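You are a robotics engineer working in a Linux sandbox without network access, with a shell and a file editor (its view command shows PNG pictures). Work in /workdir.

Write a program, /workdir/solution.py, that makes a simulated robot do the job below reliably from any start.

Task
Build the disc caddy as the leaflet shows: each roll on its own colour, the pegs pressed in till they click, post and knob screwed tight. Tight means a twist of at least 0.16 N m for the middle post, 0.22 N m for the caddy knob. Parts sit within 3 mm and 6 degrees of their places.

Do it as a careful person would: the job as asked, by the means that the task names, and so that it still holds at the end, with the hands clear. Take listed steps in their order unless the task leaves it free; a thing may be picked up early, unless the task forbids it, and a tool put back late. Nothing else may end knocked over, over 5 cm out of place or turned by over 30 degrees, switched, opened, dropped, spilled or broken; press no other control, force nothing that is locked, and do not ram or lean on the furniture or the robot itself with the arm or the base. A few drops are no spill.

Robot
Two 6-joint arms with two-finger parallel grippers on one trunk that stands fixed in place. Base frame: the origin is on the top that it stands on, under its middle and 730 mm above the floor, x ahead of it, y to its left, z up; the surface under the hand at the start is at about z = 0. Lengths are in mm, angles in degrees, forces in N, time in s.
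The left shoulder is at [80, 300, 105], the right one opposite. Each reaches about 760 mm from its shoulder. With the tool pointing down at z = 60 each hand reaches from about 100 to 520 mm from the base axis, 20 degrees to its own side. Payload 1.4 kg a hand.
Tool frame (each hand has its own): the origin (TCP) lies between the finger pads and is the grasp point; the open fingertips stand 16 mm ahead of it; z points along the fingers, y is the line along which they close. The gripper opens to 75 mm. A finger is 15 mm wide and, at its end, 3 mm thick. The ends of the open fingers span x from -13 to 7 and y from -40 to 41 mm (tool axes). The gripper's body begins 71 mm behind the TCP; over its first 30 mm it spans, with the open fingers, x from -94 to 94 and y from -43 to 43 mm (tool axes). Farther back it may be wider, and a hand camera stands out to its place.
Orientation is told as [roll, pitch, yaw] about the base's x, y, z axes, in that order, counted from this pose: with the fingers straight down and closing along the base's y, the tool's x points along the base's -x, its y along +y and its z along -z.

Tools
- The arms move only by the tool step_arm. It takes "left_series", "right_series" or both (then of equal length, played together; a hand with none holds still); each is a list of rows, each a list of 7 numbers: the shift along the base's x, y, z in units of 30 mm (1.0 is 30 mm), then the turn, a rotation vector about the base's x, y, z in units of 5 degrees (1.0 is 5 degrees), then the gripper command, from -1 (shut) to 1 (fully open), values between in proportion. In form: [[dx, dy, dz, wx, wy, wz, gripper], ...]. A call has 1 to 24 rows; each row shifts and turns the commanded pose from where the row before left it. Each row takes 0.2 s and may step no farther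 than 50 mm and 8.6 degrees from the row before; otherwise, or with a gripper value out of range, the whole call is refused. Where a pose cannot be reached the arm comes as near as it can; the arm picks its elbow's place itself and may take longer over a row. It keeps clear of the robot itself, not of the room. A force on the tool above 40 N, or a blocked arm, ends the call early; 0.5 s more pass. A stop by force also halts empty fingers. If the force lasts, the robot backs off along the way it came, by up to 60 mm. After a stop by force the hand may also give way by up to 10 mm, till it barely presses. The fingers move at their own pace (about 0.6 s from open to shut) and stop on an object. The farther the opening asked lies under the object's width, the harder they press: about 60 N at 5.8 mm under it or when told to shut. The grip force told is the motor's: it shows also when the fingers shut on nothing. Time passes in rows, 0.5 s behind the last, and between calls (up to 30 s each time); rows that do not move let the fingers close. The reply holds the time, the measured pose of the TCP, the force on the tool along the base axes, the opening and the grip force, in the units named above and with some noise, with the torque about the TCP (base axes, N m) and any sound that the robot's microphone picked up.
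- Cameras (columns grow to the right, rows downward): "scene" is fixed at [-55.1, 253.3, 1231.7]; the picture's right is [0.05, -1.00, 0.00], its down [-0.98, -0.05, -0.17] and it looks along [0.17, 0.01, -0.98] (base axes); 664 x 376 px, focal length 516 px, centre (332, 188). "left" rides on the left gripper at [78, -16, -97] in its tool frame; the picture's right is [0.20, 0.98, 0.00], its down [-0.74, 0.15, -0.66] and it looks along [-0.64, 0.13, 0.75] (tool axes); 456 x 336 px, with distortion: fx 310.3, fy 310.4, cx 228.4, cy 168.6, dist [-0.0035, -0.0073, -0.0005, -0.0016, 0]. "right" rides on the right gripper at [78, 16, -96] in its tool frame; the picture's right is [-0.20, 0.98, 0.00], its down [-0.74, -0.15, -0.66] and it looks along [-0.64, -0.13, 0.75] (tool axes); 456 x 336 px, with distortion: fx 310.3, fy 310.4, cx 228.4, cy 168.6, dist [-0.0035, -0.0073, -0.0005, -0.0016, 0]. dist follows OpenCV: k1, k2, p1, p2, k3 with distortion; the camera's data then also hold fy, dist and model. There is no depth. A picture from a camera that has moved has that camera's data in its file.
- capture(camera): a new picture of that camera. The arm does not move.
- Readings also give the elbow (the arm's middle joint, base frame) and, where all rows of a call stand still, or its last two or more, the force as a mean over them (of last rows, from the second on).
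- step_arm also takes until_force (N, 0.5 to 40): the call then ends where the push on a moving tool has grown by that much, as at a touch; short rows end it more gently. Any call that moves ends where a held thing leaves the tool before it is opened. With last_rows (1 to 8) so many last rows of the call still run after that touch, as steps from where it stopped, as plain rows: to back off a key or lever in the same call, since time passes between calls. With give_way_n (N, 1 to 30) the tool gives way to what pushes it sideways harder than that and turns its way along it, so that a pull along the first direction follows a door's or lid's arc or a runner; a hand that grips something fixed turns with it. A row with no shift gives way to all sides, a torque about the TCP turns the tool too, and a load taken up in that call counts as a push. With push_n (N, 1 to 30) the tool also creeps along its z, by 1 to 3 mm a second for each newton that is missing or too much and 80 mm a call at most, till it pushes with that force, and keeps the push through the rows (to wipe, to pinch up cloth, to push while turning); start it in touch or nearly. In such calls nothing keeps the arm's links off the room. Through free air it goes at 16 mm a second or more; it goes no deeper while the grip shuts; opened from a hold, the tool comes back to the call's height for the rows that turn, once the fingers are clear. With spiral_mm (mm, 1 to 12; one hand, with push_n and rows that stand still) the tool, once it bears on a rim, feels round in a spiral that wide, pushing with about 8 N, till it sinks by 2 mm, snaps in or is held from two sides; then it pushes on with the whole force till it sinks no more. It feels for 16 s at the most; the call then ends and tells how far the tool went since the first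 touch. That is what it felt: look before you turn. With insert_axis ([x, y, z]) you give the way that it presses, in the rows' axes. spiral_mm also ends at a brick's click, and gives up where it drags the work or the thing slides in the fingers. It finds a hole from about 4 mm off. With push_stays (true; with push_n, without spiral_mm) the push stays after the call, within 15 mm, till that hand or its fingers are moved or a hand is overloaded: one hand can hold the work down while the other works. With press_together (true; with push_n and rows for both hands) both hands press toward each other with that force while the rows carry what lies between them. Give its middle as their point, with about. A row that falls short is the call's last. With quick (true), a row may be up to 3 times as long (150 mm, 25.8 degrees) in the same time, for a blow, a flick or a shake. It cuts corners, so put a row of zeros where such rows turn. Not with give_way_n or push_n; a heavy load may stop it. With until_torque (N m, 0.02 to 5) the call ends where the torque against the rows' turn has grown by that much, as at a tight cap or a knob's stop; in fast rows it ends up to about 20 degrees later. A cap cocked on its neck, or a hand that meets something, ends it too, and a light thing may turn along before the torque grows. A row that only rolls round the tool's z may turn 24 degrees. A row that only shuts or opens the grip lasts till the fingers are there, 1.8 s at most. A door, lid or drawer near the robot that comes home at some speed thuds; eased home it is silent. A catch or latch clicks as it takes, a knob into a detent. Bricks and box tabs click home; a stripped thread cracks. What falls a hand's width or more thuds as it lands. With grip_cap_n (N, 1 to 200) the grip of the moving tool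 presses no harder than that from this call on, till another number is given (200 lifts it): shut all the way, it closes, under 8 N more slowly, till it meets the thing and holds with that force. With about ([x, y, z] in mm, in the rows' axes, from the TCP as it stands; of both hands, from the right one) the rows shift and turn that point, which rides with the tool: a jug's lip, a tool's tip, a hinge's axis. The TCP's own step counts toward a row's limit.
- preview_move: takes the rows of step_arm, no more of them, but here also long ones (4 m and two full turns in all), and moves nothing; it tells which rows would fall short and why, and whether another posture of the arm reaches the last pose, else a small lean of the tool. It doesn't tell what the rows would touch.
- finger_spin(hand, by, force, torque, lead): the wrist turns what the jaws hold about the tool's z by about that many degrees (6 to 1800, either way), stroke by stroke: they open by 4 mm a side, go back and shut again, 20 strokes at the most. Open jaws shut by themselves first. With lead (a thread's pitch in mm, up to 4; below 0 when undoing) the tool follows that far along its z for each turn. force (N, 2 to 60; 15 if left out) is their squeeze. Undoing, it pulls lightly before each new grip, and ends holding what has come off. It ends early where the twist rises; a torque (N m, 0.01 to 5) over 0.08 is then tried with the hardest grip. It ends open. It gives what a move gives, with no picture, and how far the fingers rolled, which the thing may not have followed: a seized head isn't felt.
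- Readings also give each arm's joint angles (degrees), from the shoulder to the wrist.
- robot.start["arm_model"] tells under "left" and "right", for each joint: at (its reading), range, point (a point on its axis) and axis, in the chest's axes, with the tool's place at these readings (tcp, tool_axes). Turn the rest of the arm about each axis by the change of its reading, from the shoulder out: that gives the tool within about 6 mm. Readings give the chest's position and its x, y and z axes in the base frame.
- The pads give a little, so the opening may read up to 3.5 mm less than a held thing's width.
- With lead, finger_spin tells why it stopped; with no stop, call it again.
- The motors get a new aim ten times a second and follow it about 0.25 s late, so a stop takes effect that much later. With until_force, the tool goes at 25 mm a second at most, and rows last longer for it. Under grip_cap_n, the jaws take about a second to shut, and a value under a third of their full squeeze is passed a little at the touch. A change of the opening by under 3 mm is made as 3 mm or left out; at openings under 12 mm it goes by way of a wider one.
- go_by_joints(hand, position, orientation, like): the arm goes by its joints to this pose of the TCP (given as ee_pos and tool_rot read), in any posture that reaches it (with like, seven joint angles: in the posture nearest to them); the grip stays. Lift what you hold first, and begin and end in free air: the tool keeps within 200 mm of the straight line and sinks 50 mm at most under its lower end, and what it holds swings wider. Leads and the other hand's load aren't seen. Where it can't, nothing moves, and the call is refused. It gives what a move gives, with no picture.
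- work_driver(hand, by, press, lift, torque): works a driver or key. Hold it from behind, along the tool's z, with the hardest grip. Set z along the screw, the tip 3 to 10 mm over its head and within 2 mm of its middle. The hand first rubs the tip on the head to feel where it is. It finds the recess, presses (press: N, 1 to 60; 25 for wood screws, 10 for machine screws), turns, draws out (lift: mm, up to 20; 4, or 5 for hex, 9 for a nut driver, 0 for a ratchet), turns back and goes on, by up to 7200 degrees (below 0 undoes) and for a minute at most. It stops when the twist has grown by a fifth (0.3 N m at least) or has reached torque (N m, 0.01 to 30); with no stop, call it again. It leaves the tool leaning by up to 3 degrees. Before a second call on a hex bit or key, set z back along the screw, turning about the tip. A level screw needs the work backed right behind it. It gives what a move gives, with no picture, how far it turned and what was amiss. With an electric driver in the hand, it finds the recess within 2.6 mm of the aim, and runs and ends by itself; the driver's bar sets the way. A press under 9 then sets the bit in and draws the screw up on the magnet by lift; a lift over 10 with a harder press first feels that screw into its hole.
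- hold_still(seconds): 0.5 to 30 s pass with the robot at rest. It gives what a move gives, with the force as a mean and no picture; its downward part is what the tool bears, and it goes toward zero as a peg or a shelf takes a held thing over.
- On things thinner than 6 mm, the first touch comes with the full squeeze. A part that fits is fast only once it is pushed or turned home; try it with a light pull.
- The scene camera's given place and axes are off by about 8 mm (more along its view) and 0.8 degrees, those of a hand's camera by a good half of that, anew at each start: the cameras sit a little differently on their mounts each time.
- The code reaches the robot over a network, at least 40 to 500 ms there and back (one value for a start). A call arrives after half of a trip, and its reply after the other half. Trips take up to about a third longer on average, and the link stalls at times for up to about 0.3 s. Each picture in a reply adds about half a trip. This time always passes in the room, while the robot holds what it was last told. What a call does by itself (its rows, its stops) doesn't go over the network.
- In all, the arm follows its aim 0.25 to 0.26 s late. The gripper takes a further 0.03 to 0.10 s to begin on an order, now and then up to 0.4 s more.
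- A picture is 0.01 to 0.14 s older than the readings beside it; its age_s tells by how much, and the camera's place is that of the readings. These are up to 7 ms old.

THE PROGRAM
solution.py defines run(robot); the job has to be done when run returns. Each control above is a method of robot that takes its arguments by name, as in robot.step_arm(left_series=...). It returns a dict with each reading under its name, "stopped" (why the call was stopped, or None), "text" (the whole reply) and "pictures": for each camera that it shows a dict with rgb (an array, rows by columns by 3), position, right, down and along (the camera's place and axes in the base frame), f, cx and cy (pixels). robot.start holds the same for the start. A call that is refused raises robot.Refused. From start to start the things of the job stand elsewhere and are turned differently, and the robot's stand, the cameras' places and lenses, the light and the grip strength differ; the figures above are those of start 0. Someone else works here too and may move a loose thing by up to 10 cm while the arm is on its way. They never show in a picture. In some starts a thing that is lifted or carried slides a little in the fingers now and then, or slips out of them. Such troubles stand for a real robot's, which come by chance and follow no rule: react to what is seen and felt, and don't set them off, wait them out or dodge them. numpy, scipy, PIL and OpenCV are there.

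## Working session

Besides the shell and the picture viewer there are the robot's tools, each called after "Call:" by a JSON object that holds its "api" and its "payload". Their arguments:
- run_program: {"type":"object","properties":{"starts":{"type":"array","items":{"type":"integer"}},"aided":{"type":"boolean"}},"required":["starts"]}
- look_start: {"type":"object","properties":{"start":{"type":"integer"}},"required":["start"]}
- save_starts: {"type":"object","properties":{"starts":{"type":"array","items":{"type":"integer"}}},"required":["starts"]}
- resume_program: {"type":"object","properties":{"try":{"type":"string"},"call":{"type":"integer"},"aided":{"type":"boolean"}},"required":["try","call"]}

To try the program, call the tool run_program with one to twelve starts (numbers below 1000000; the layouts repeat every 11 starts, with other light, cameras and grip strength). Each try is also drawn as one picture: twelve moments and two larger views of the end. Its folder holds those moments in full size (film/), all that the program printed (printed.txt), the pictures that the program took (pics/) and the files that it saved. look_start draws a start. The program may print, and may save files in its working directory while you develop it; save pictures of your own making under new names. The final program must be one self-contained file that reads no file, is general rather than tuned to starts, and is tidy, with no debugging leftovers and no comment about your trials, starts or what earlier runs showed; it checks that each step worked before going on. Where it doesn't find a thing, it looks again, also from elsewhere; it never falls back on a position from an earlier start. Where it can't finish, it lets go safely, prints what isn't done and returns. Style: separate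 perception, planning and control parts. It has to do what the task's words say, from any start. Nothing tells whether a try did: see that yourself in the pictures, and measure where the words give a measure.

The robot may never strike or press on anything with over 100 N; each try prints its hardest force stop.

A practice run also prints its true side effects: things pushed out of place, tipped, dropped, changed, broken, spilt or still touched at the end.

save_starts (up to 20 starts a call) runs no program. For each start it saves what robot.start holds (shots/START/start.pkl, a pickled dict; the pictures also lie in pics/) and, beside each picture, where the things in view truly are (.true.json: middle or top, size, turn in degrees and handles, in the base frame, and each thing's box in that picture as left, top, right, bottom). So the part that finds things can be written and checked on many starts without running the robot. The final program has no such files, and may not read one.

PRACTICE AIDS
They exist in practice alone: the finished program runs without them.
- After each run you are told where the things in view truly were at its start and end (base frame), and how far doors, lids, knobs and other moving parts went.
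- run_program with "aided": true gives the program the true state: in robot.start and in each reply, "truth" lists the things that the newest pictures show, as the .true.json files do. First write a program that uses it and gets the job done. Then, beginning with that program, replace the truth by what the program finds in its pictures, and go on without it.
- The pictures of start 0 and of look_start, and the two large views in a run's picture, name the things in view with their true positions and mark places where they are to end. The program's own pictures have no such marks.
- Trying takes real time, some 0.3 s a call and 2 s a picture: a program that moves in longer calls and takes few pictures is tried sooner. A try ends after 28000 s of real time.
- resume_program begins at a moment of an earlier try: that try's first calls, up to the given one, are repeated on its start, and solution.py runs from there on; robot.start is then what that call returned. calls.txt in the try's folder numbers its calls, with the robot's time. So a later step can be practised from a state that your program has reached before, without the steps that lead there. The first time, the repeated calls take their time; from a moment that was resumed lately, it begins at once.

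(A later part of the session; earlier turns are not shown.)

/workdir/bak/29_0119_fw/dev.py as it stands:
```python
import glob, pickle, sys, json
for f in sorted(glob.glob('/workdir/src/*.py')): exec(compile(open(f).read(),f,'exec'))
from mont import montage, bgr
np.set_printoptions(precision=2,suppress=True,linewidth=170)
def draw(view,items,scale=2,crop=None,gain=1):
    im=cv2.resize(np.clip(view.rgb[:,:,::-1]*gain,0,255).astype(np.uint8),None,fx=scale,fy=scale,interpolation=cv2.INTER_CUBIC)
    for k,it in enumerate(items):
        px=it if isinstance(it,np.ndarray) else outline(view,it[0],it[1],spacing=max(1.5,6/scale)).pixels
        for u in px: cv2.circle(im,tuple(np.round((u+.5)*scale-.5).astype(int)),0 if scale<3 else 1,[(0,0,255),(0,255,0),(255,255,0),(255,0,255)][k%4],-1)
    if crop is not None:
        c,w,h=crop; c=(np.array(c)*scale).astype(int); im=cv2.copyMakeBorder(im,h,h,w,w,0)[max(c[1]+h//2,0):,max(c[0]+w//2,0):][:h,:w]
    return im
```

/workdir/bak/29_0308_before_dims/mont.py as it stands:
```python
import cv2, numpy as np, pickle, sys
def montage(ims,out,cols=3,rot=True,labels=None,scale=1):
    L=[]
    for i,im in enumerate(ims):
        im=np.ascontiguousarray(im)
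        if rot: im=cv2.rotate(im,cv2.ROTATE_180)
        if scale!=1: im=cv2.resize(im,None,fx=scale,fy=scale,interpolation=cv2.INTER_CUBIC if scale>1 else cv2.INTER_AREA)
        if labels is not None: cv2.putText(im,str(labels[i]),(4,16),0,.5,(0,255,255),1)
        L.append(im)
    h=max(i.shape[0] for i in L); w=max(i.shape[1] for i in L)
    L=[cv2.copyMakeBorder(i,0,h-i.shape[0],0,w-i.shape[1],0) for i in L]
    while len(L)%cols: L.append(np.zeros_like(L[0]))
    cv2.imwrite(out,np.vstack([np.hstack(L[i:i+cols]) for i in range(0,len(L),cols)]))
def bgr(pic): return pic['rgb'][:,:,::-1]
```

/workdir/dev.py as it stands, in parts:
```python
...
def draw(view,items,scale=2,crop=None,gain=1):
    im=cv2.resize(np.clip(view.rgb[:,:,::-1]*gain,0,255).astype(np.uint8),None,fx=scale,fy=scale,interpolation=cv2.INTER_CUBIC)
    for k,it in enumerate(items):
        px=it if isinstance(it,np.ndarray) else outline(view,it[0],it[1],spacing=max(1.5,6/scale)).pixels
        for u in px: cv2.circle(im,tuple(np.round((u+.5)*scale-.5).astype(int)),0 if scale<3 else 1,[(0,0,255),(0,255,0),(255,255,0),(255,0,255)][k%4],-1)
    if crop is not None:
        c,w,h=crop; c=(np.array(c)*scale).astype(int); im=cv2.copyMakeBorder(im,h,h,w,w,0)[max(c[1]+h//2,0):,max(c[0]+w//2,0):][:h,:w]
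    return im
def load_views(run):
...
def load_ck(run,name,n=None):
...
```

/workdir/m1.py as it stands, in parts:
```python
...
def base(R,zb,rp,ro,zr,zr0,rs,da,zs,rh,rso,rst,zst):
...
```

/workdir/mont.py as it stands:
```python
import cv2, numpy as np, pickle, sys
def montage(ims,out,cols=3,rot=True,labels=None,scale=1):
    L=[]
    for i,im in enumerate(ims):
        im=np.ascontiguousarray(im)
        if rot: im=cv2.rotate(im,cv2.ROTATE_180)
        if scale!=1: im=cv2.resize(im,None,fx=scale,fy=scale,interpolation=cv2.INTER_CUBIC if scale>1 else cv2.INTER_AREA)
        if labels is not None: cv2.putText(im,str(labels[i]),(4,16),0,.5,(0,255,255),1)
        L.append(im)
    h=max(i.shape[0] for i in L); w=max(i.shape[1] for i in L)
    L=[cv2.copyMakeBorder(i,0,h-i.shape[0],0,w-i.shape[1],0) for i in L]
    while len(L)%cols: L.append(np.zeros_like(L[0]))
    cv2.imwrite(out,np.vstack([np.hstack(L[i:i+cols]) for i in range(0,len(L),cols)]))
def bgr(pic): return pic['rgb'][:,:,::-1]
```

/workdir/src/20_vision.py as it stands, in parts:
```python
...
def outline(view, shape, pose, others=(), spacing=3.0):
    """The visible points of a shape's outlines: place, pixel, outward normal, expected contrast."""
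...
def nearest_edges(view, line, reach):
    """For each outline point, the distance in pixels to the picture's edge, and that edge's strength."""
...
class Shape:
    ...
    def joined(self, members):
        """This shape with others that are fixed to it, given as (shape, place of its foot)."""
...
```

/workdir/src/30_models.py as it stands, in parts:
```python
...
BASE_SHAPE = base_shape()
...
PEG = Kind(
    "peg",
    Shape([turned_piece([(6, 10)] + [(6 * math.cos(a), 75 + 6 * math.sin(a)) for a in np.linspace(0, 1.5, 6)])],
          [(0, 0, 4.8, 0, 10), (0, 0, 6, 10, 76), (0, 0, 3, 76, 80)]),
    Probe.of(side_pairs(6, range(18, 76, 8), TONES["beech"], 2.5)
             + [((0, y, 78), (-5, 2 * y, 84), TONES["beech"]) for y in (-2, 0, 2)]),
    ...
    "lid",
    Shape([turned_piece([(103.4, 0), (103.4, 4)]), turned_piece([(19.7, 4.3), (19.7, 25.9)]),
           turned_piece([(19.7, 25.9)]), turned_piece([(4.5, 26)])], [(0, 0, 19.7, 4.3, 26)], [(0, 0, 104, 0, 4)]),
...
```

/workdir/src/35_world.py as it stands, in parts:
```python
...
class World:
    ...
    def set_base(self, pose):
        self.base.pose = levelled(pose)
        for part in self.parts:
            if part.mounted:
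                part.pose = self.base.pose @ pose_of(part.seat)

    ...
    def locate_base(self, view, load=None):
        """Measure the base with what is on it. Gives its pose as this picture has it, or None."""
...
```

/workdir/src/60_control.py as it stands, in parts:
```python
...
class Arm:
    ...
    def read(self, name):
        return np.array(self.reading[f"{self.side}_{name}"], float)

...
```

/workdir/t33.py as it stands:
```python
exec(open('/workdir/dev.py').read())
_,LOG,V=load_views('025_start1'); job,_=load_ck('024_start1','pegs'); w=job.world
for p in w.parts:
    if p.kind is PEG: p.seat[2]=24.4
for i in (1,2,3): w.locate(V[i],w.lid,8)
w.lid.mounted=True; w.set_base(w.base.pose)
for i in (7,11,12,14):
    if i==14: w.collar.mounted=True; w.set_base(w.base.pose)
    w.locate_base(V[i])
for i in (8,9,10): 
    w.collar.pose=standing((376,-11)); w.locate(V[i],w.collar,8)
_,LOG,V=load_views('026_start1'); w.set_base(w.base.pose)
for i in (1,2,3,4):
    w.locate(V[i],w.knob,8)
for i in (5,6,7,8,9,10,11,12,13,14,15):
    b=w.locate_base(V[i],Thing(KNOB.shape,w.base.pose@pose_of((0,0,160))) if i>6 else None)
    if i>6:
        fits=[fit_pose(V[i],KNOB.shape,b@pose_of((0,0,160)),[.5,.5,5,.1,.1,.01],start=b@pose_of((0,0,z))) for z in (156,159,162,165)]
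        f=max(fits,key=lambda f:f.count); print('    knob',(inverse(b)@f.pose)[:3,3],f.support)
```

```bash
cd /workdir && cat > t34.py <<'EOF'
exec(open('/workdir/dev.py').read())
_,LOG,V=load_views('027_start1'); job,_=load_ck('027_start1','tight'); w=job.world
for p in w.parts:
    if p.kind is PEG: p.seat[2]=24.4
w.set_base(w.base.pose); B0=w.base.pose.copy()
ims=[]
for i in (1,3,4,5,8):
    w.set_base(B0)
    b=w.locate_base(V[i]); mounted=[p for p in w.parts if p.mounted]
    shape=BASE_SHAPE.joined((p.shape,p.seat) for p in mounted)
    names=['base']*len(BASE_SHAPE.pieces)+[f'{p.kind.name.split()[-1]}{k}' for p in mounted for k in range(len(p.shape.pieces))]
    l=outline(V[i],shape,b); g,s=nearest_edges(V[i],l,3); nm=np.array(names)[l.piece]
    print(i,' '.join(f'{n}:{(nm==n).sum()}/{np.median(g[(nm==n)&(s>4)]):.2f}/{np.mean((abs(g[nm==n])<1)&(s[nm==n]>4)):.2f}' for n in sorted(set(nm))))
    if i in(1,4): 
        ok=(abs(g)<1)&(s>4); ims.append(draw(V[i],[l.pixels[~ok],l.pixels[ok]],3,gain=1.3)[:650,:1200])
montage(ims,'tmp/a.png',cols=1)
EOF
python t34.py 2>&1 | grep -v Warn
```

```text
base [-0.49 -1.08 -1.62  0.5  -0.36  0.29] 0.82 719
1 base:68/0.14/0.59 collar0:43/0.08/0.86 knob0:32/0.17/0.94 knob1:86/-0.08/0.98 lid0:111/-0.68/0.80 lid1:74/0.47/0.97 lid2:55/-0.38/0.89 peg0:160/0.17/0.74 post0:9/0.86/0.33 roll0:86/0.32/0.84 roll1:17/0.08/0.29 roll2:38/-0.09/0.76 roll3:97/0.26/0.86
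base [ 4.52 -2.92 -0.19 -0.03 -1.07  0.34] 0.88 352
3 collar0:28/-0.05/1.00 knob0:21/-0.43/1.00 knob1:50/-0.10/0.94 lid0:93/-0.64/0.68 lid1:32/-0.18/0.97 lid2:33/-0.23/0.88 peg0:97/0.08/0.90 roll0:24/0.62/0.92 roll3:23/0.60/0.91
base [ 2.42 -2.58 -0.93  0.42 -0.47 -0.44] 0.75 828
4 base:111/0.16/0.56 collar0:26/0.03/0.96 knob0:20/-0.08/1.00 knob1:49/-0.08/0.98 lid0:125/-0.21/0.88 lid1:46/-0.01/0.96 lid2:33/-0.42/0.76 peg0:196/0.14/0.77 post0:51/0.52/0.51 post1:17/0.92/0.29 roll0:178/0.26/0.71 roll1:38/0.02/0.45 roll2:54/-0.28/0.46 roll3:160/0.17/0.87
base [ 1.63 -4.22 -0.95 -0.71 -0.17  0.64] 0.83 571
5 base:45/-0.13/0.60 collar0:29/-0.10/1.00 knob0:19/0.06/0.95 knob1:37/0.04/0.97 lid0:83/-0.79/0.61 lid1:50/0.09/0.98 lid2:33/-0.39/0.85 peg0:147/0.02/0.92 post0:22/-0.28/0.64 roll0:95/0.03/0.77 roll1:14/-0.05/0.64 roll2:30/0.05/0.77 roll3:83/0.01/0.93
base [ 1.22 -3.56 -0.3  -0.25 -0.42  0.18] 0.91 197
8 collar0:4/0.10/1.00 knob0:6/0.41/1.00 knob1:68/-0.02/1.00 lid0:85/-0.02/0.91 lid1:2/0.11/1.00 lid2:2/-0.13/1.00 peg0:50/-0.04/0.64
```

```bash
cd /workdir && sed -i 's/(103.4, 0), (103.4, 4)/(102.9, 0), (102.9, 4)/' src/30_models.py && python t33.py | cut -c1-100 && python t34.py 2>&1 | grep -v Warn | cut -c1-250
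```

```text
locate lid [-3.49 -2.22  1.55] 0.99 208 0.49
locate lid [ 1.82 -1.23 -0.38] 0.92 282 0.52
locate lid [ 0.1  -0.21 -1.12] 0.88 249 0.41
base [ 3.9   0.59 -0.99  0.   -1.25 -0.49] 0.62 734
base [ 1.02  0.56 -1.42 -0.07 -1.02  0.18] 0.85 332
base [-0.45  0.1  -1.13  0.07 -1.31 -0.25] 0.7 581
base [-0.19 -0.44 -1.06 -0.06 -1.18  0.01] 0.71 710
locate collar [3.76 0.66 0.09] 0.95 37 0.48
locate collar [5.18 0.09 0.77] 0.94 78 0.3
locate collar [ 5.19  1.79 -0.38] 0.91 81 0.32
locate knob [-2.82 -1.88  0.02] 0.94 49 0.45
locate knob [1.44 0.62 0.78] 0.82 88 0.44
locate knob [-0.39 -0.07  1.23] 0.88 103 0.42
locate knob [-1.08 -0.97  1.76] 0.91 107 0.41
base [ 0.08  1.18 -0.31  0.08 -0.47 -0.07] 0.9 184
base [-1.14  0.7  -1.67  0.33 -0.63  0.15] 0.79 526
base [-0.52  0.76 -4.15  0.61 -0.16  0.11] 0.82 485
    knob [  0.5   -0.34 166.13] 0.9761904761904762
base [-0.01 -1.15 -1.18  0.62 -0.61 -0.36] 0.75 644
    knob [  0.63  -0.56 165.32] 0.984251968503937
base [ 0.43  0.09 -1.08  0.65 -0.68 -0.13] 0.83 608
    knob [  0.7   -0.6  164.38] 0.9916666666666667
base [-0.17  0.08 -1.37  0.52 -0.6   0.1 ] 0.81 591
    knob [  0.69  -0.63 163.2 ] 0.9576271186440678
base [ 0.03  0.23 -1.15  0.6  -0.67 -0.12] 0.82 593
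    knob [  0.74  -0.59 162.16] 0.9831932773109243
base [-0.41 -0.15 -1.35  0.61 -0.58  0.13] 0.79 589
    knob [  0.73  -0.54 161.03] 0.9495798319327731
base [ 0.25  0.32 -1.2   0.57 -0.65 -0.  ] 0.81 535
    knob [  0.69  -0.64 159.96] 0.9416666666666667
base [ 0.07 -0.   -1.33  0.62 -0.63 -0.01] 0.8 559
    knob [  0.45  -0.64 158.99] 0.865546218487395
base [-0.78 -3.05 -0.98 -0.51 -0.23  0.2 ] 0.84 599
    knob [  0.11   0.08 157.99] 0.9176470588235294
base [-0.59 -1.22 -1.27  0.55 -0.4   0.31] 0.86 752
1 base:67/0.00/0.58 collar0:43/-0.00/0.91 knob0:32/0.09/0.94 knob1:86/-0.26/0.98 lid0:113/-0.41/0.94 lid1:74/0.29/0.97 lid2:55/-0.48/0.87 peg0:160/0.09/0.77 post0:9/0.56/0.33 roll0:87/0.15/0.89 roll1:17/0.06/0.29 roll2:38/-0.11/0.79 roll3:97/0.13/0.9
base [ 4.16 -2.63  0.06  0.07 -1.07  0.22] 0.89 359
3 collar0:30/-0.10/1.00 knob0:21/-0.41/1.00 knob1:50/-0.08/0.94 lid0:93/-0.45/0.69 lid1:32/-0.21/0.97 lid2:33/-0.21/0.88 peg0:97/0.03/0.86 roll0:24/0.58/0.92 roll3:23/0.56/0.91
base [ 2.34 -2.77 -0.5   0.47 -0.61 -0.41] 0.76 837
4 base:109/0.17/0.55 collar0:26/0.00/0.96 knob0:21/-0.12/0.95 knob1:49/-0.14/0.98 lid0:124/-0.08/0.87 lid1:46/-0.09/0.93 lid2:33/-0.45/0.73 peg0:195/0.14/0.74 post0:51/0.50/0.51 post1:17/0.85/0.29 roll0:177/0.22/0.71 roll1:39/0.01/0.44 roll2:53/-0.28
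base [ 1.7  -4.08 -0.8  -0.71 -0.24  0.59] 0.87 597
5 base:45/-0.12/0.60 collar0:29/-0.09/1.00 knob0:19/0.06/0.95 knob1:37/0.02/0.97 lid0:83/-0.52/0.84 lid1:50/0.08/0.98 lid2:33/-0.40/0.88 peg0:147/0.00/0.92 post0:22/-0.22/0.64 roll0:96/0.03/0.75 roll1:14/-0.03/0.64 roll2:29/0.06/0.72 roll3:83/-0.00/0
base [ 1.4  -3.44  0.05 -0.21 -0.59  0.14] 0.91 200
8 collar0:5/0.05/1.00 knob0:7/0.36/0.86 knob1:68/-0.10/1.00 lid0:85/-0.00/0.92 lid1:3/-0.34/1.00 lid2:2/-0.30/1.00 peg0:49/-0.06/0.65
```

```bash
cd /workdir && sed -i 's/(102.9, 0), (102.9, 4)/(103.1, 0), (103.1, 4)/' src/30_models.py; for r in 013 014 019 024 025; do echo "--- $r"; sed -n '/^def run(robot)/,/^# ---- development/p' runs/${r}_start1/solution.py | awk '/^# ---- dev/{exit} {print}' | cut -c1-200; done; grep -v settle runs/013_start1/notes.txt | cut -c1-150 | tail -22
```

```text
--- 013
def run(robot):
    job,x=restore(robot,'012_start1','post'); L,R=job.arms; w=job.world; part=w.post
    L.send([[0,0,10,0,0,0]]*1); L.set_jaws(60); part.mounted=True; w.set_base(w.base.pose)
    L.follow(job.planner(L).upright_path(L.tool,L.tool[2,3],215),20); L.set_jaws(75)
    c=w.base.position
    for yaw,d,p in ((-70,130,10),(-20,110,20),(40,120,15),(80,150,20)):
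        pose=job.planner(L).overhead(c-polar(d,yaw),yaw,p)
        if pose is None: note('none'); continue
        job.go(L,pose); v=L.look(); w.locate_base(v)
    checkpoint(job,'on')
    part.mounted=False; part.pose=w.base.pose@pose_of((0,0,28))
    held=job.pick2(L,part)
    for i in range(12):
        r=robot.finger_spin(hand='left',by=360,force=30,torque=0.3,lead=1.25); L.reading=r
        note('spin',L.tool[:3,3],L.read('ft_force'),L.read('wrist_torque'),L.opening); w.locate(L.look(),part,3)
        if i==4: break
def pick2(self,arm,part):
    kind=part.kind; yaw=arm.model.bearing(part.position)
    arm.set_jaws(44); g=grasp_pose(kind,part.position,yaw,0); self.go(arm,g); arm.settle(g,PAD)
    self.world.locate(arm.look(),part,3)
Job.pick2=pick2


--- 014
def run(robot):
    job,x=restore(robot,'013_start1','on'); L,R=job.arms; w=job.world; part=w.post; kind=POST
    part.mounted=False; part.pose=w.base.pose@pose_of((0,0,27.6))
    pl=job.planner(L,part)
    opts={p:pl.widest_stroke(kind,part.position,p) for p in (0,4,8,12,16)}; note(opts)
    pitch=max(opts,key=lambda p:opts[p][0]-opts[p][1]-3*p); y0,y1=opts[pitch]
    L.set_jaws(44); job.go(L,grasp_pose(kind,part.position,y0,pitch))
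    def st(tag): note(tag,heading(L.tool[:3,1])-90,carry(L.tool,PAD),L.read('ft_force'),L.read('wrist_torque'),L.opening)
    for i in range(14):
        v=L.look(); b=w.locate_base(v); part.pose=b@pose_of((0,0,part.position[2]))
        f=fit_pose(v,part.shape,part.pose,[.5,.5,3,.1,.1,.01]); note('post',(inverse(b)@f.pose)[:3,3],f.support); part.pose=f.pose
        g=grasp_pose(kind,part.position,y0,pitch); L.settle(g,PAD,.7,4); c=part.position
        L.set_jaws(0,grip_cap_n=15); st('grip')
        stopped=L.follow(turning_path(L.model,L.tool,c,y1-y0),until_torque=0.15); st('turned')
        if stopped: break
        L.set_jaws(40); L.follow(turning_path(L.model,L.tool,c,y0-(heading(L.tool[:3,1])-90)))
    checkpoint(job,'snug',c=c,y0=y0,y1=y1,pitch=pitch)
    w.locate_base(L.look())


--- 019
def run(robot):
    job,x=restore(robot,'014_start1','snug'); L,R=job.arms; w=job.world
    L.set_jaws(44); w.post.mounted=True; w.set_base(w.base.pose)
    for part in w.rolls.values():
        note('=====',part.kind.name)
        seat=carry(w.base.pose,part.seat)
        pitch=job.planner(L,part).best_pitch(part.kind,part.position,seat)
        held=job.pick(L,part,pitch)
        held,base,yaw=job.bring(L,part,held,pitch); note('pitch',pitch,'twist',yaw-L.model.bearing(seat))
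        def st(tag): note(tag,(inverse(base@pose_of(part.seat))@L.tool@held)[:3,3],L.read('ft_force'),L.opening)
        for gap in (7,2,-2):
            L.glide(job.aim(L,part,held,base,yaw,gap),8,rest=1); st('down')
        L.glide(raised(L.tool,0.5)); L.set_jaws(58); part.mounted=True; w.set_base(w.base.pose)
        v=L.look(); b=w.locate_base(v); f=fit_pose(v,part.shape,b@pose_of(part.seat),[3,3,3,2,2,.01],w.things(part)); note('seated',difference(inverse(b)@f.pose,pose_of(part.seat)),f.support)
    job.go(L,job.planner(L).above(L.tool,hand_points(75)))
    checkpoint(job,'rolls')


--- 024
def run(robot):
    job,x=restore(robot,'019_start1','rolls'); L,R=job.arms; w=job.world
    for k,part in enumerate(w.pegs):
        note('=====',part.kind.name,k)
        seat=carry(w.base.pose,part.seat)
        pitch=job.planner(L,part).best_pitch(part.kind,part.position,seat)
        held=job.pick(L,part,pitch)
        held,base,yaw=job.bring(L,part,held,pitch); note('pitch',pitch,'twist',yaw-L.model.bearing(seat))
        def st(tag): note(tag,(inverse(base@pose_of(part.seat))@L.tool@held)[:3,3],L.read('ft_force'),L.opening)
        L.send([np.zeros(6)]*6,push_n=30,spiral_mm=3,insert_axis=[0,0,-1]); st('spiral')
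        L.set_jaws(22); st('open'); 
        v=L.look(); b=w.locate_base(v); f=fit_pose(v,part.shape,b@pose_of(part.seat),[.3,.3,4,1,1,.01],w.things(part)); note('seated',difference(inverse(b)@f.pose,pose_of(part.seat)),f.support)
        part.mounted=True; w.set_base(w.base.pose)
    job.go(L,job.planner(L).above(L.tool,hand_points(75)))
    checkpoint(job,'pegs')


--- 025
def run(robot):
    job,x=restore(robot,'024_start1','pegs'); L,R=job.arms; w=job.world
    for part in (w.lid,w.collar):
        note('=====',part.kind.name)
        seat=carry(w.base.pose,part.seat)
        pitch=job.planner(L,part).best_pitch(part.kind,part.position,seat)
        held=job.pick(L,part,pitch)
        held,base,yaw=job.bring(L,part,held,pitch); note('pitch',pitch,'twist',yaw-L.model.bearing(seat))
        checkpoint(job,'over_'+part.kind.name,held=held,base=base,yaw=yaw)
        def st(tag):
            p=(inverse(base@pose_of(part.seat))@L.tool@held)[:3,3]; note(tag,p,L.read('ft_force'),L.opening); return p[2]
        e=part.kind.entry
        for gap in [e-3,e-7,*range(e-16,3,-10),2,-2,-4]:
            L.glide(job.aim(L,part,held,base,yaw,gap),8,rest=1)
            if st(f'down {gap}')>gap+7: raise Trouble('blocked')
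        v=L.look(); w.locate_held(v,L.tool,part,held)
        L.glide(raised(L.tool,1.5)); L.set_jaws(part.kind.grip_width+8); st('open')
        v=L.look(); b=w.locate_base(v); f=fit_pose(v,part.shape,b@pose_of(part.seat),[.5,.5,4,.3,.3,.01],w.things(part)); note('seated',difference(inverse(b)@f.pose,pose_of(part.seat)),f.support)
        part.mounted=True; w.set_base(w.base.pose)
    job.go(L,job.planner(L).above(L.tool,hand_points(75)))
    checkpoint(job,'collar')


[7 p1 t136] base [-0.08  1.38  0.49  0.17 -0.04  0.38] 0.83 387
[10 p2 t140] base [ 0.31 -1.68  0.41 -0.02 -0.19 -0.37] 0.76 174
[13 p3 t144] base [ 1.33 -1.42  1.54 -0.23 -0.47 -0.25] 0.81 414
[13 p3 t144] none
[13 p3 t144] CHECKPOINT on call 13
[19 p4 t152] locate post [-4.61  1.75  0.13] 0.91 220 0.23
[20 p4 t209]   ! finger_spin the arm has no room for the strokes ['fingers rolled: 112.0', 'strokes: 4', 'stopped: the arm has no room for the strokes
[20 p4 t209] spin [271.57 277.23 122.16] [ 0.1  0.5 -1. ] [-0.01 -0.01  0.  ] 75.0
[21 p5 t209] locate post [-0.75  2.54 -0.45] 0.89 188 0.26
[22 p5 t272]   ! finger_spin None ['fingers rolled: 3.0', 'strokes: 3']
[22 p5 t272] spin [271.53 272.76 103.47] [ 1.5 -0.1  0.7] [-0.04  0.    0.01] 75.0
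[23 p6 t272] locate post [ 0.14 -1.25 -0.32] 0.93 226 0.33
[24 p6 t335]   ! finger_spin None ['fingers rolled: 3.0', 'strokes: 3']
[24 p6 t335] spin [265.96 264.83 114.34] [-2.1  1.9 -1. ] [ 0.04 -0.01  0.06] 74.8
[25 p7 t335] locate post [-0.24  0.05 -0.55] 0.9 205 0.28
[26 p7 t338]   ! finger_spin the grip shut on nothing ['fingers rolled: 0.0', 'strokes: 0', 'stopped: the grip shut on nothing']
[26 p7 t338] spin [256.55 261.99 112.89] [-3.   0.5 -3.1] [ 0.08 -0.06  0.01] 3.6
[27 p8 t338] locate post [-0.05  1.23 -0.36] 0.93 164 0.22
[28 p8 t340]   ! finger_spin the jaws are shut, and hold nothing ['fingers rolled: 0.0', 'strokes: 0', 'stopped: the jaws are shut, and hold nothing']
[28 p8 t340] spin [256.65 261.58 112.89] [ 0.5 -0.5 -0.5] [0.01 0.05 0.01] 0.0
[29 p9 t340] locate post [ 0.29 -0.44 -0.4 ] 0.92 167 0.23
[29 p9 t340] real 122.2641384601593 cpu 1.274706495
```

```bash
cd /workdir && python - <<'EOF'
import json,glob,numpy as np
for s in range(11):
    T={}
    for f in glob.glob(f'shots/{s}/*.true.json')+glob.glob(f'shots/{s}/pics/*.true.json'):
        d=json.load(open(f))
        for t in (d if isinstance(d,list) else d.get('things',d.get('truth',[]))):
            m=t.get('middle') or t.get('top'); T[(t['name'],round(m[0]),round(m[1]))]=1
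    out=[]
    for n in ('caddy base','middle post','caddy knob','brass collar','caddy lid','disc roll'):
        out.append(n.split()[-1]+' '+' '.join(f'({x},{y}|{np.hypot(x-60,y-300):.0f})' for k,x,y in T if k==n))
    P=np.array([(x,y) for k,x,y in T if k=='guide peg']); 
    print(s,'; '.join(out), 'pegs',len(P),P.mean(0).round() if len(P) else '')
EOF
```

```text
Traceback (most recent call last):
  File "<stdin>", line 7, in <module>
TypeError: 'NoneType' object is not subscriptable
```

```bash
cd /workdir && ls shots/0 shots/0/pics | head -20; python - <<'EOF'
import json,glob,numpy as np
for s in range(11):
    T={}
    for f in glob.glob(f'shots/{s}/*.true.json')+glob.glob(f'shots/{s}/pics/*.true.json'):
        d=json.load(open(f))
        for t in (d if isinstance(d,list) else d.get('things',d.get('truth',[]))):
            m=[v for k,v in t.items() if k.startswith(('mid','top','cen'))]
            if not m: continue
            m=m[0]; T[(t['name'],round(m[0]),round(m[1]))]=1
    out=[]
    for n in ('caddy base','middle post','caddy knob','brass collar','caddy lid','disc roll'):
        out.append(n.split()[-1]+' '+' '.join(f'({x},{y}|{np.hypot(x-60,y-300):.0f})' for k,x,y in T if k==n))
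    P=np.array([(x,y) for k,x,y in T if k=='guide peg']); 
    print(s,'; '.join(out), 'pegs',len(P),P.mean(0).round() if len(P) else '')
print(str(d)[:600])
EOF
sed -n '/^def run(robot)/,/^# ---- development/p' runs/012_start1/solution.py | awk '/^# ---- dev/{exit} {print}' | cut -c1-200;  grep -v settle runs/012_start1/notes.txt | cut -c1-150 | tail -22
```

```text
shots/0:
pics
start.pkl

shots/0/pics:
000_left.json
000_left.png
000_left.true.json
000_right.json
000_right.png
000_right.true.json
000_scene.json
000_scene.png
000_scene.true.json
0 base (283,427|257); post ; knob ; collar (365,179|328); lid (321,715|490); roll (227,147|226) (172,244|125) (243,248|190) (114,126|182) (351,251|295) pegs 8 [ 90. 650.]
1 base (271,271|213); post ; knob ; collar (376,-11|443); lid (434,539|444); roll (274,-3|371) (100,146|159) (259,116|271) (122,42|265) (364,59|388) pegs 8 [196. 538.]
2 base (322,357|268); post ; knob ; collar (354,70|373); lid (427,602|475); roll (296,115|300) (134,224|106) (214,187|191) (107,121|185) (320,184|285) pegs 8 [165. 641.]
3 base (297,276|238); post ; knob ; collar (393,35|426); lid (401,532|412); roll (321,17|385) (115,109|199) (290,112|297) (209,62|281) (372,121|360) pegs 8 [170. 525.]
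4 base (318,265|260); post ; knob ; collar (397,6|447); lid (432,516|430); roll (307,-5|392) (124,135|177) (205,107|241) (221,-4|344) (295,74|326) pegs 8 [161. 526.]
5 base (298,257|242); post ; knob ; collar (436,86|433); lid (414,531|423); roll (337,-38|437) (122,160|153) (252,74|297) (156,62|257) (370,69|387) pegs 8 [164. 517.]
6 base (248,312|188); post ; knob ; collar (352,52|383); lid (385,576|426); roll (270,44|331) (156,136|190) (254,148|246) (190,52|280) (374,140|352) pegs 8 [128. 600.]
7 base (281,265|224); post ; knob ; collar (399,4|450); lid (406,522|411); roll (305,21|371) (94,136|167) (303,98|316) (195,-8|336) (392,84|396) pegs 8 [202. 559.]
8 base (283,153|267); post (316,-195|557); knob (261,-208|546); collar (385,-79|499); lid (419,441|386); roll (295,-97|461) (106,83|222) (264,-15|375) (159,-103|415) (368,-12|438) pegs 6 [193. 454.]
9 base (260,47|323); post ; knob ; collar (375,-166|562); lid (482,301|422); roll (294,-179|533) (154,-114|425) (291,-107|468) (168,-195|507) (396,-104|525) pegs 8 [199. 308.]
10 base (297,262|240); post (436,-24|496); knob ; collar (352,-2|420); lid (433,531|439); roll (290,10|370) (125,133|179) (273,84|303) (187,2|324) (384,95|383) pegs 7 [156. 546.]
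{'time_s': 0.0, 'things': [{'name': 'caddy base', 'centre': [297.0, 262.0, 18.0], 'size': [212.0, 212.0, 36.0], 'yaw': -93.0, 'tilt': 0, 'foot_top_z': [0.0, 36.0], 'box': [36, -2, 341, 72]}, {'name': 'disc roll', 'centre': [290.0, 10.0, 24.0], 'size': [50.0, 50.0, 48.0], 'yaw': 77.0, 'tilt': 0, 'foot_top_z': [0.0, 48.0]}, {'name': 'disc roll', 'centre': [125.0, 133.0, 24.0], 'size': [50.0, 50.0, 48.0], 'yaw': 101.0, 'tilt': 0, 'foot_top_z': [0.0, 48.0]}, {'name': 'disc roll', 'centre': [273.0, 84.0, 24.0], 'size': [50.0, 50.0, 48.0], 'yaw': 86.0, 'tilt': 0, 'foot_top_z': [0.0, 48.0]}, {'name':
def run(robot):
    job,_=restore(robot,'010_start1','survey'); L,R=job.arms; w=job.world
    part=w.post; seat=carry(w.base.pose,part.seat)
    pitch=job.planner(L,part).best_pitch(POST,part.position,seat)
    held=job.pick(L,part,pitch)
    held,base,yaw=job.bring(L,part,held,pitch,L.model.bearing(seat)+40)
    checkpoint(job,'post',held=held,base=base,yaw=yaw)
    def st(tag): note(tag,(inverse(base@pose_of(part.seat))@L.tool@held)[:3,3],L.read('ft_force'),L.read('wrist_torque'),L.opening)
    for i in range(12):
        L.send([[0,0,-1.5,0,0,0],np.zeros(6)]); st('down')
    L.look()
    for i in range(5):
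        t=L.tool; c=carry(t,held[:3,3])
        L.follow([L.model.angles(swung(t,c,rot_z(-a))) for a in (5,10,15)],10,rest=1); st('turn')
    L.look()


[19 p5 t104] held post [ 0.11  0.04 -0.08  0.01  0.26 -0.  ] 0.88 186
[19 p5 t104] base [-0.17 -0.42 -0.34  0.16 -0.33 -0.24] 0.79 319
[19 p5 t104] align miss [ 0.33  0.73 -3.02] [ 0.32 -0.24  0.17]
[21 p5 t106] CHECKPOINT post call 21
[22 p5 t107] down [-0.37 -0.62 15.72] [ 2.2  0.9 -0.8] [-0.01  0.03 -0.04] 27.0
[23 p5 t108] down [-0.7  -0.55 14.62] [1.4 1.2 0.7] [-0.04  0.05 -0.07] 27.0
[24 p5 t109] down [ 0.14 -1.08 14.14] [-0.6 -0.3  0.9] [-0.01  0.07 -0.01] 27.0
[25 p5 t110] down [ 0.32 -0.51 13.35] [1.2 0.1 0.8] [-0.02  0.08 -0.05] 27.0
[26 p5 t111] down [ 0.54 -0.57 10.56] [ 0.8  1.  -0.3] [ 0.02  0.06 -0.03] 27.0
[27 p5 t112] down [ 0.52 -0.44  9.76] [0.9 0.2 0. ] [-0.02  0.06 -0.04] 27.0
[28 p5 t113] down [ 0.97 -0.52  7.18] [ 0.7  0.3 -0.9] [0.01 0.04 0.01] 27.0
[29 p5 t114] down [3.08 0.49 6.14] [1.  0.  0.3] [-0.2  -0.12 -0.01] 27.0
[30 p5 t115] down [2.96 0.32 6.15] [ 0.9 -0.6  1.2] [-0.03  0.14  0.02] 27.0
[31 p5 t116] down [3.2  0.54 6.05] [ 0.8 -0.6  3.1] [-0.08  0.1   0.  ] 27.0
[32 p5 t117] down [3.33 0.15 6.09] [-0.1 -0.1  3.7] [-0.01  0.21  0.01] 27.0
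[33 p5 t118] down [3.9  0.1  6.04] [-0.1 -0.8  4.1] [0.1  0.15 0.01] 26.8
[35 p6 t120] turn [ 4.38 -1.32  5.97] [-0.9 -0.2  5.7] [-0.05  0.21  0.04] 26.8
[36 p6 t122] turn [ 3.82 -2.24  6.2 ] [-2.2 -2.5  3.1] [ 0.26 -0.15  0.08] 26.8
[37 p6 t124] turn [ 2.91 -3.34  6.04] [-2.  -2.1  4.3] [0.25 0.09 0.  ] 26.8
[38 p6 t126] turn [ 1.88 -3.77  5.88] [-4.1 -3.   2.5] [ 0.39 -0.5   0.05] 26.8
[39 p6 t128] turn [ 0.19 -3.73  5.83] [-3.3 -3.3  2.7] [ 0.4  -0.16  0.03] 27.0
[40 p7 t128] real 43.55247902870178 cpu 1.630282497
```

```bash
cd /workdir && grep -E "rack|spiral|!|seated|opening" runs/024_start1/notes.txt | cut -c1-260 | sed -n '1,7p;36,50p'; grep -E "down|seated|opening" runs/019_start1/notes.txt | cut -c1-120 | awk 'NR%5!=2 && NR%5!=3' | head -16
```

```text
[3 p1 t498] rack [0.85 0.24 3.63 0.7  0.05 0.31] 0.94 507
[11 p3 t508] opening 10.7 50.3 held [-1.36  0.33 71.41] [-0.69  0.12 71.91]
[19 p5 t522]   ! step_arm ['the left tool went since the first touch: [-1.8, 0.1, -4.8]', 'heard: snap', 'stopped in row 6 (left hand): it sank and bears again, or is held from two sides; the commanded pose is now the measured one']
[19 p5 t522] spiral [-0.21 -0.77 -2.34] [-0.9 -0.2 -0.3] 10.7
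[21 p6 t523] seated [-0.04 -0.01  2.45 -0.34  0.07 -0.  ] 0.8148148148148148
[25 p7 t533] rack [ 1.04 -0.61  2.85  0.76  0.13 -0.69] 0.83 271
[31 p9 t541] opening 10.7 50.0 held [-0.78 -0.63 72.51] [-0.66 -0.7  72.24]
[167 p44 t775] rack [-0.17  0.92  1.25  0.39  0.28 -0.16] 0.91 191
[174 p46 t783] opening 10.7 50.0 held [-1.69  0.27 71.69] [-1.21 -0.09 70.8 ]
[184 p48 t802]   ! step_arm ['the left tool went since the first touch: [-0.5, 0.1, -7.6]', 'heard: snap', 'stopped in row 6 (left hand): it sank and bears again, or is held from two sides; the commanded pose is now the measured one']
[184 p48 t802] spiral [ 0.17 -1.19 -3.48] [-0.5  1.  -0.9] 10.7
[186 p49 t803] seated [ 0.01  0.06 -3.03 -0.99  0.38 -0.01] 0.9411764705882353
[190 p50 t811] rack [-0.4  -1.07  1.31  0.27  0.44 -0.1 ] 0.9 162
[197 p52 t819] opening 10.7 50.1 held [-1.69  0.33 70.99] [-1.7  -0.13 71.  ]
[208 p54 t839]   ! step_arm ['the left tool went since the first touch: [-0.6, 0.4, -4.7]', 'heard: snap', 'stopped in row 6 (left hand): it sank and bears again, or is held from two sides; the commanded pose is now the measured one']
[208 p54 t839] spiral [ 1.34 -1.39 -2.94] [-2.9  0.8 -0.4] 10.7
[210 p55 t840] seated [ 0.26  0.26 -2.03 -0.36  0.31 -0.01] 0.9701492537313433
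[214 p56 t848] rack [ 1.3   0.25  0.26  0.09  0.25 -0.49] 0.95 142
[221 p58 t856] opening 10.7 50.3 held [-1.46  0.78 70.51] [-0.54 -0.08 70.92]
[236 p60 t878]   ! step_arm ['the left tool went since the first touch: [-1.9, 0.6, -4.4]', 'heard: snap', 'stopped in row 6 (left hand): it sank and bears again, or is held from two sides; the commanded pose is now the measured one']
[236 p60 t878] spiral [ 0.79 -0.98 -3.42] [-1.5  0.6 -0.1] 10.7
[238 p61 t879] seated [ 0.01  0.12  0.36 -1.17  0.04 -0.01] 0.84
[12 p3 t301] opening 49.0 19.0 held [ 5.01  0.21 46.99] [ 5.68  1.   46.6 ]
[27 p5 t320] down [0.6  0.35 0.76] [ 1.8 -0.9  2.9] 49.0
[30 p6 t322] seated [ 0.25 -0.05 -0.29  0.22  0.14  0.  ] 0.9176470588235294
[40 p9 t340] opening 49.0 19.3 held [-1.11 -0.18 48.41] [-0.91  0.1  44.68]
[54 p11 t362] down [ 0.23 -0.24  0.  ] [-1.3  0.2  4. ] 49.0
[57 p12 t364] seated [-0.09 -0.48  0.52 -0.09  0.11 -0.  ] 0.8699690402476781
[71 p15 t388] opening 49.2 16.2 held [ 0.12  0.53 49.05] [-1.27  0.46 49.06]
[81 p17 t404] down [ 0.04 -0.07  0.88] [ 0.6 -1.1  5.7] 49.2
[84 p18 t406] seated [-0.15 -0.07 -0.15 -0.25 -0.19  0.  ] 0.8795180722891566
[95 p21 t428] opening 49.2 19.0 held [ 3.59 -0.57 47.59] [ 3.75 -0.55 48.06]
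[110 p23 t447] down [-0.21 -0.26 -0.31] [0.2 0.6 3.7] 49.2
[113 p24 t449] seated [-0.17  0.2   0.12 -0.17 -0.06 -0.  ] 0.9166666666666666
[125 p27 t469] opening 48.9 18.3 held [ 4.06  0.51 48.95] [ 4.07  0.37 48.95]
[139 p29 t486] down [ 0.39 -0.32  0.44] [ 1.9 -0.5  3.6] 48.9
[142 p30 t488] seated [ 0.11 -0.22 -0.34  0.23  0.44  0.  ] 0.8733333333333333
```

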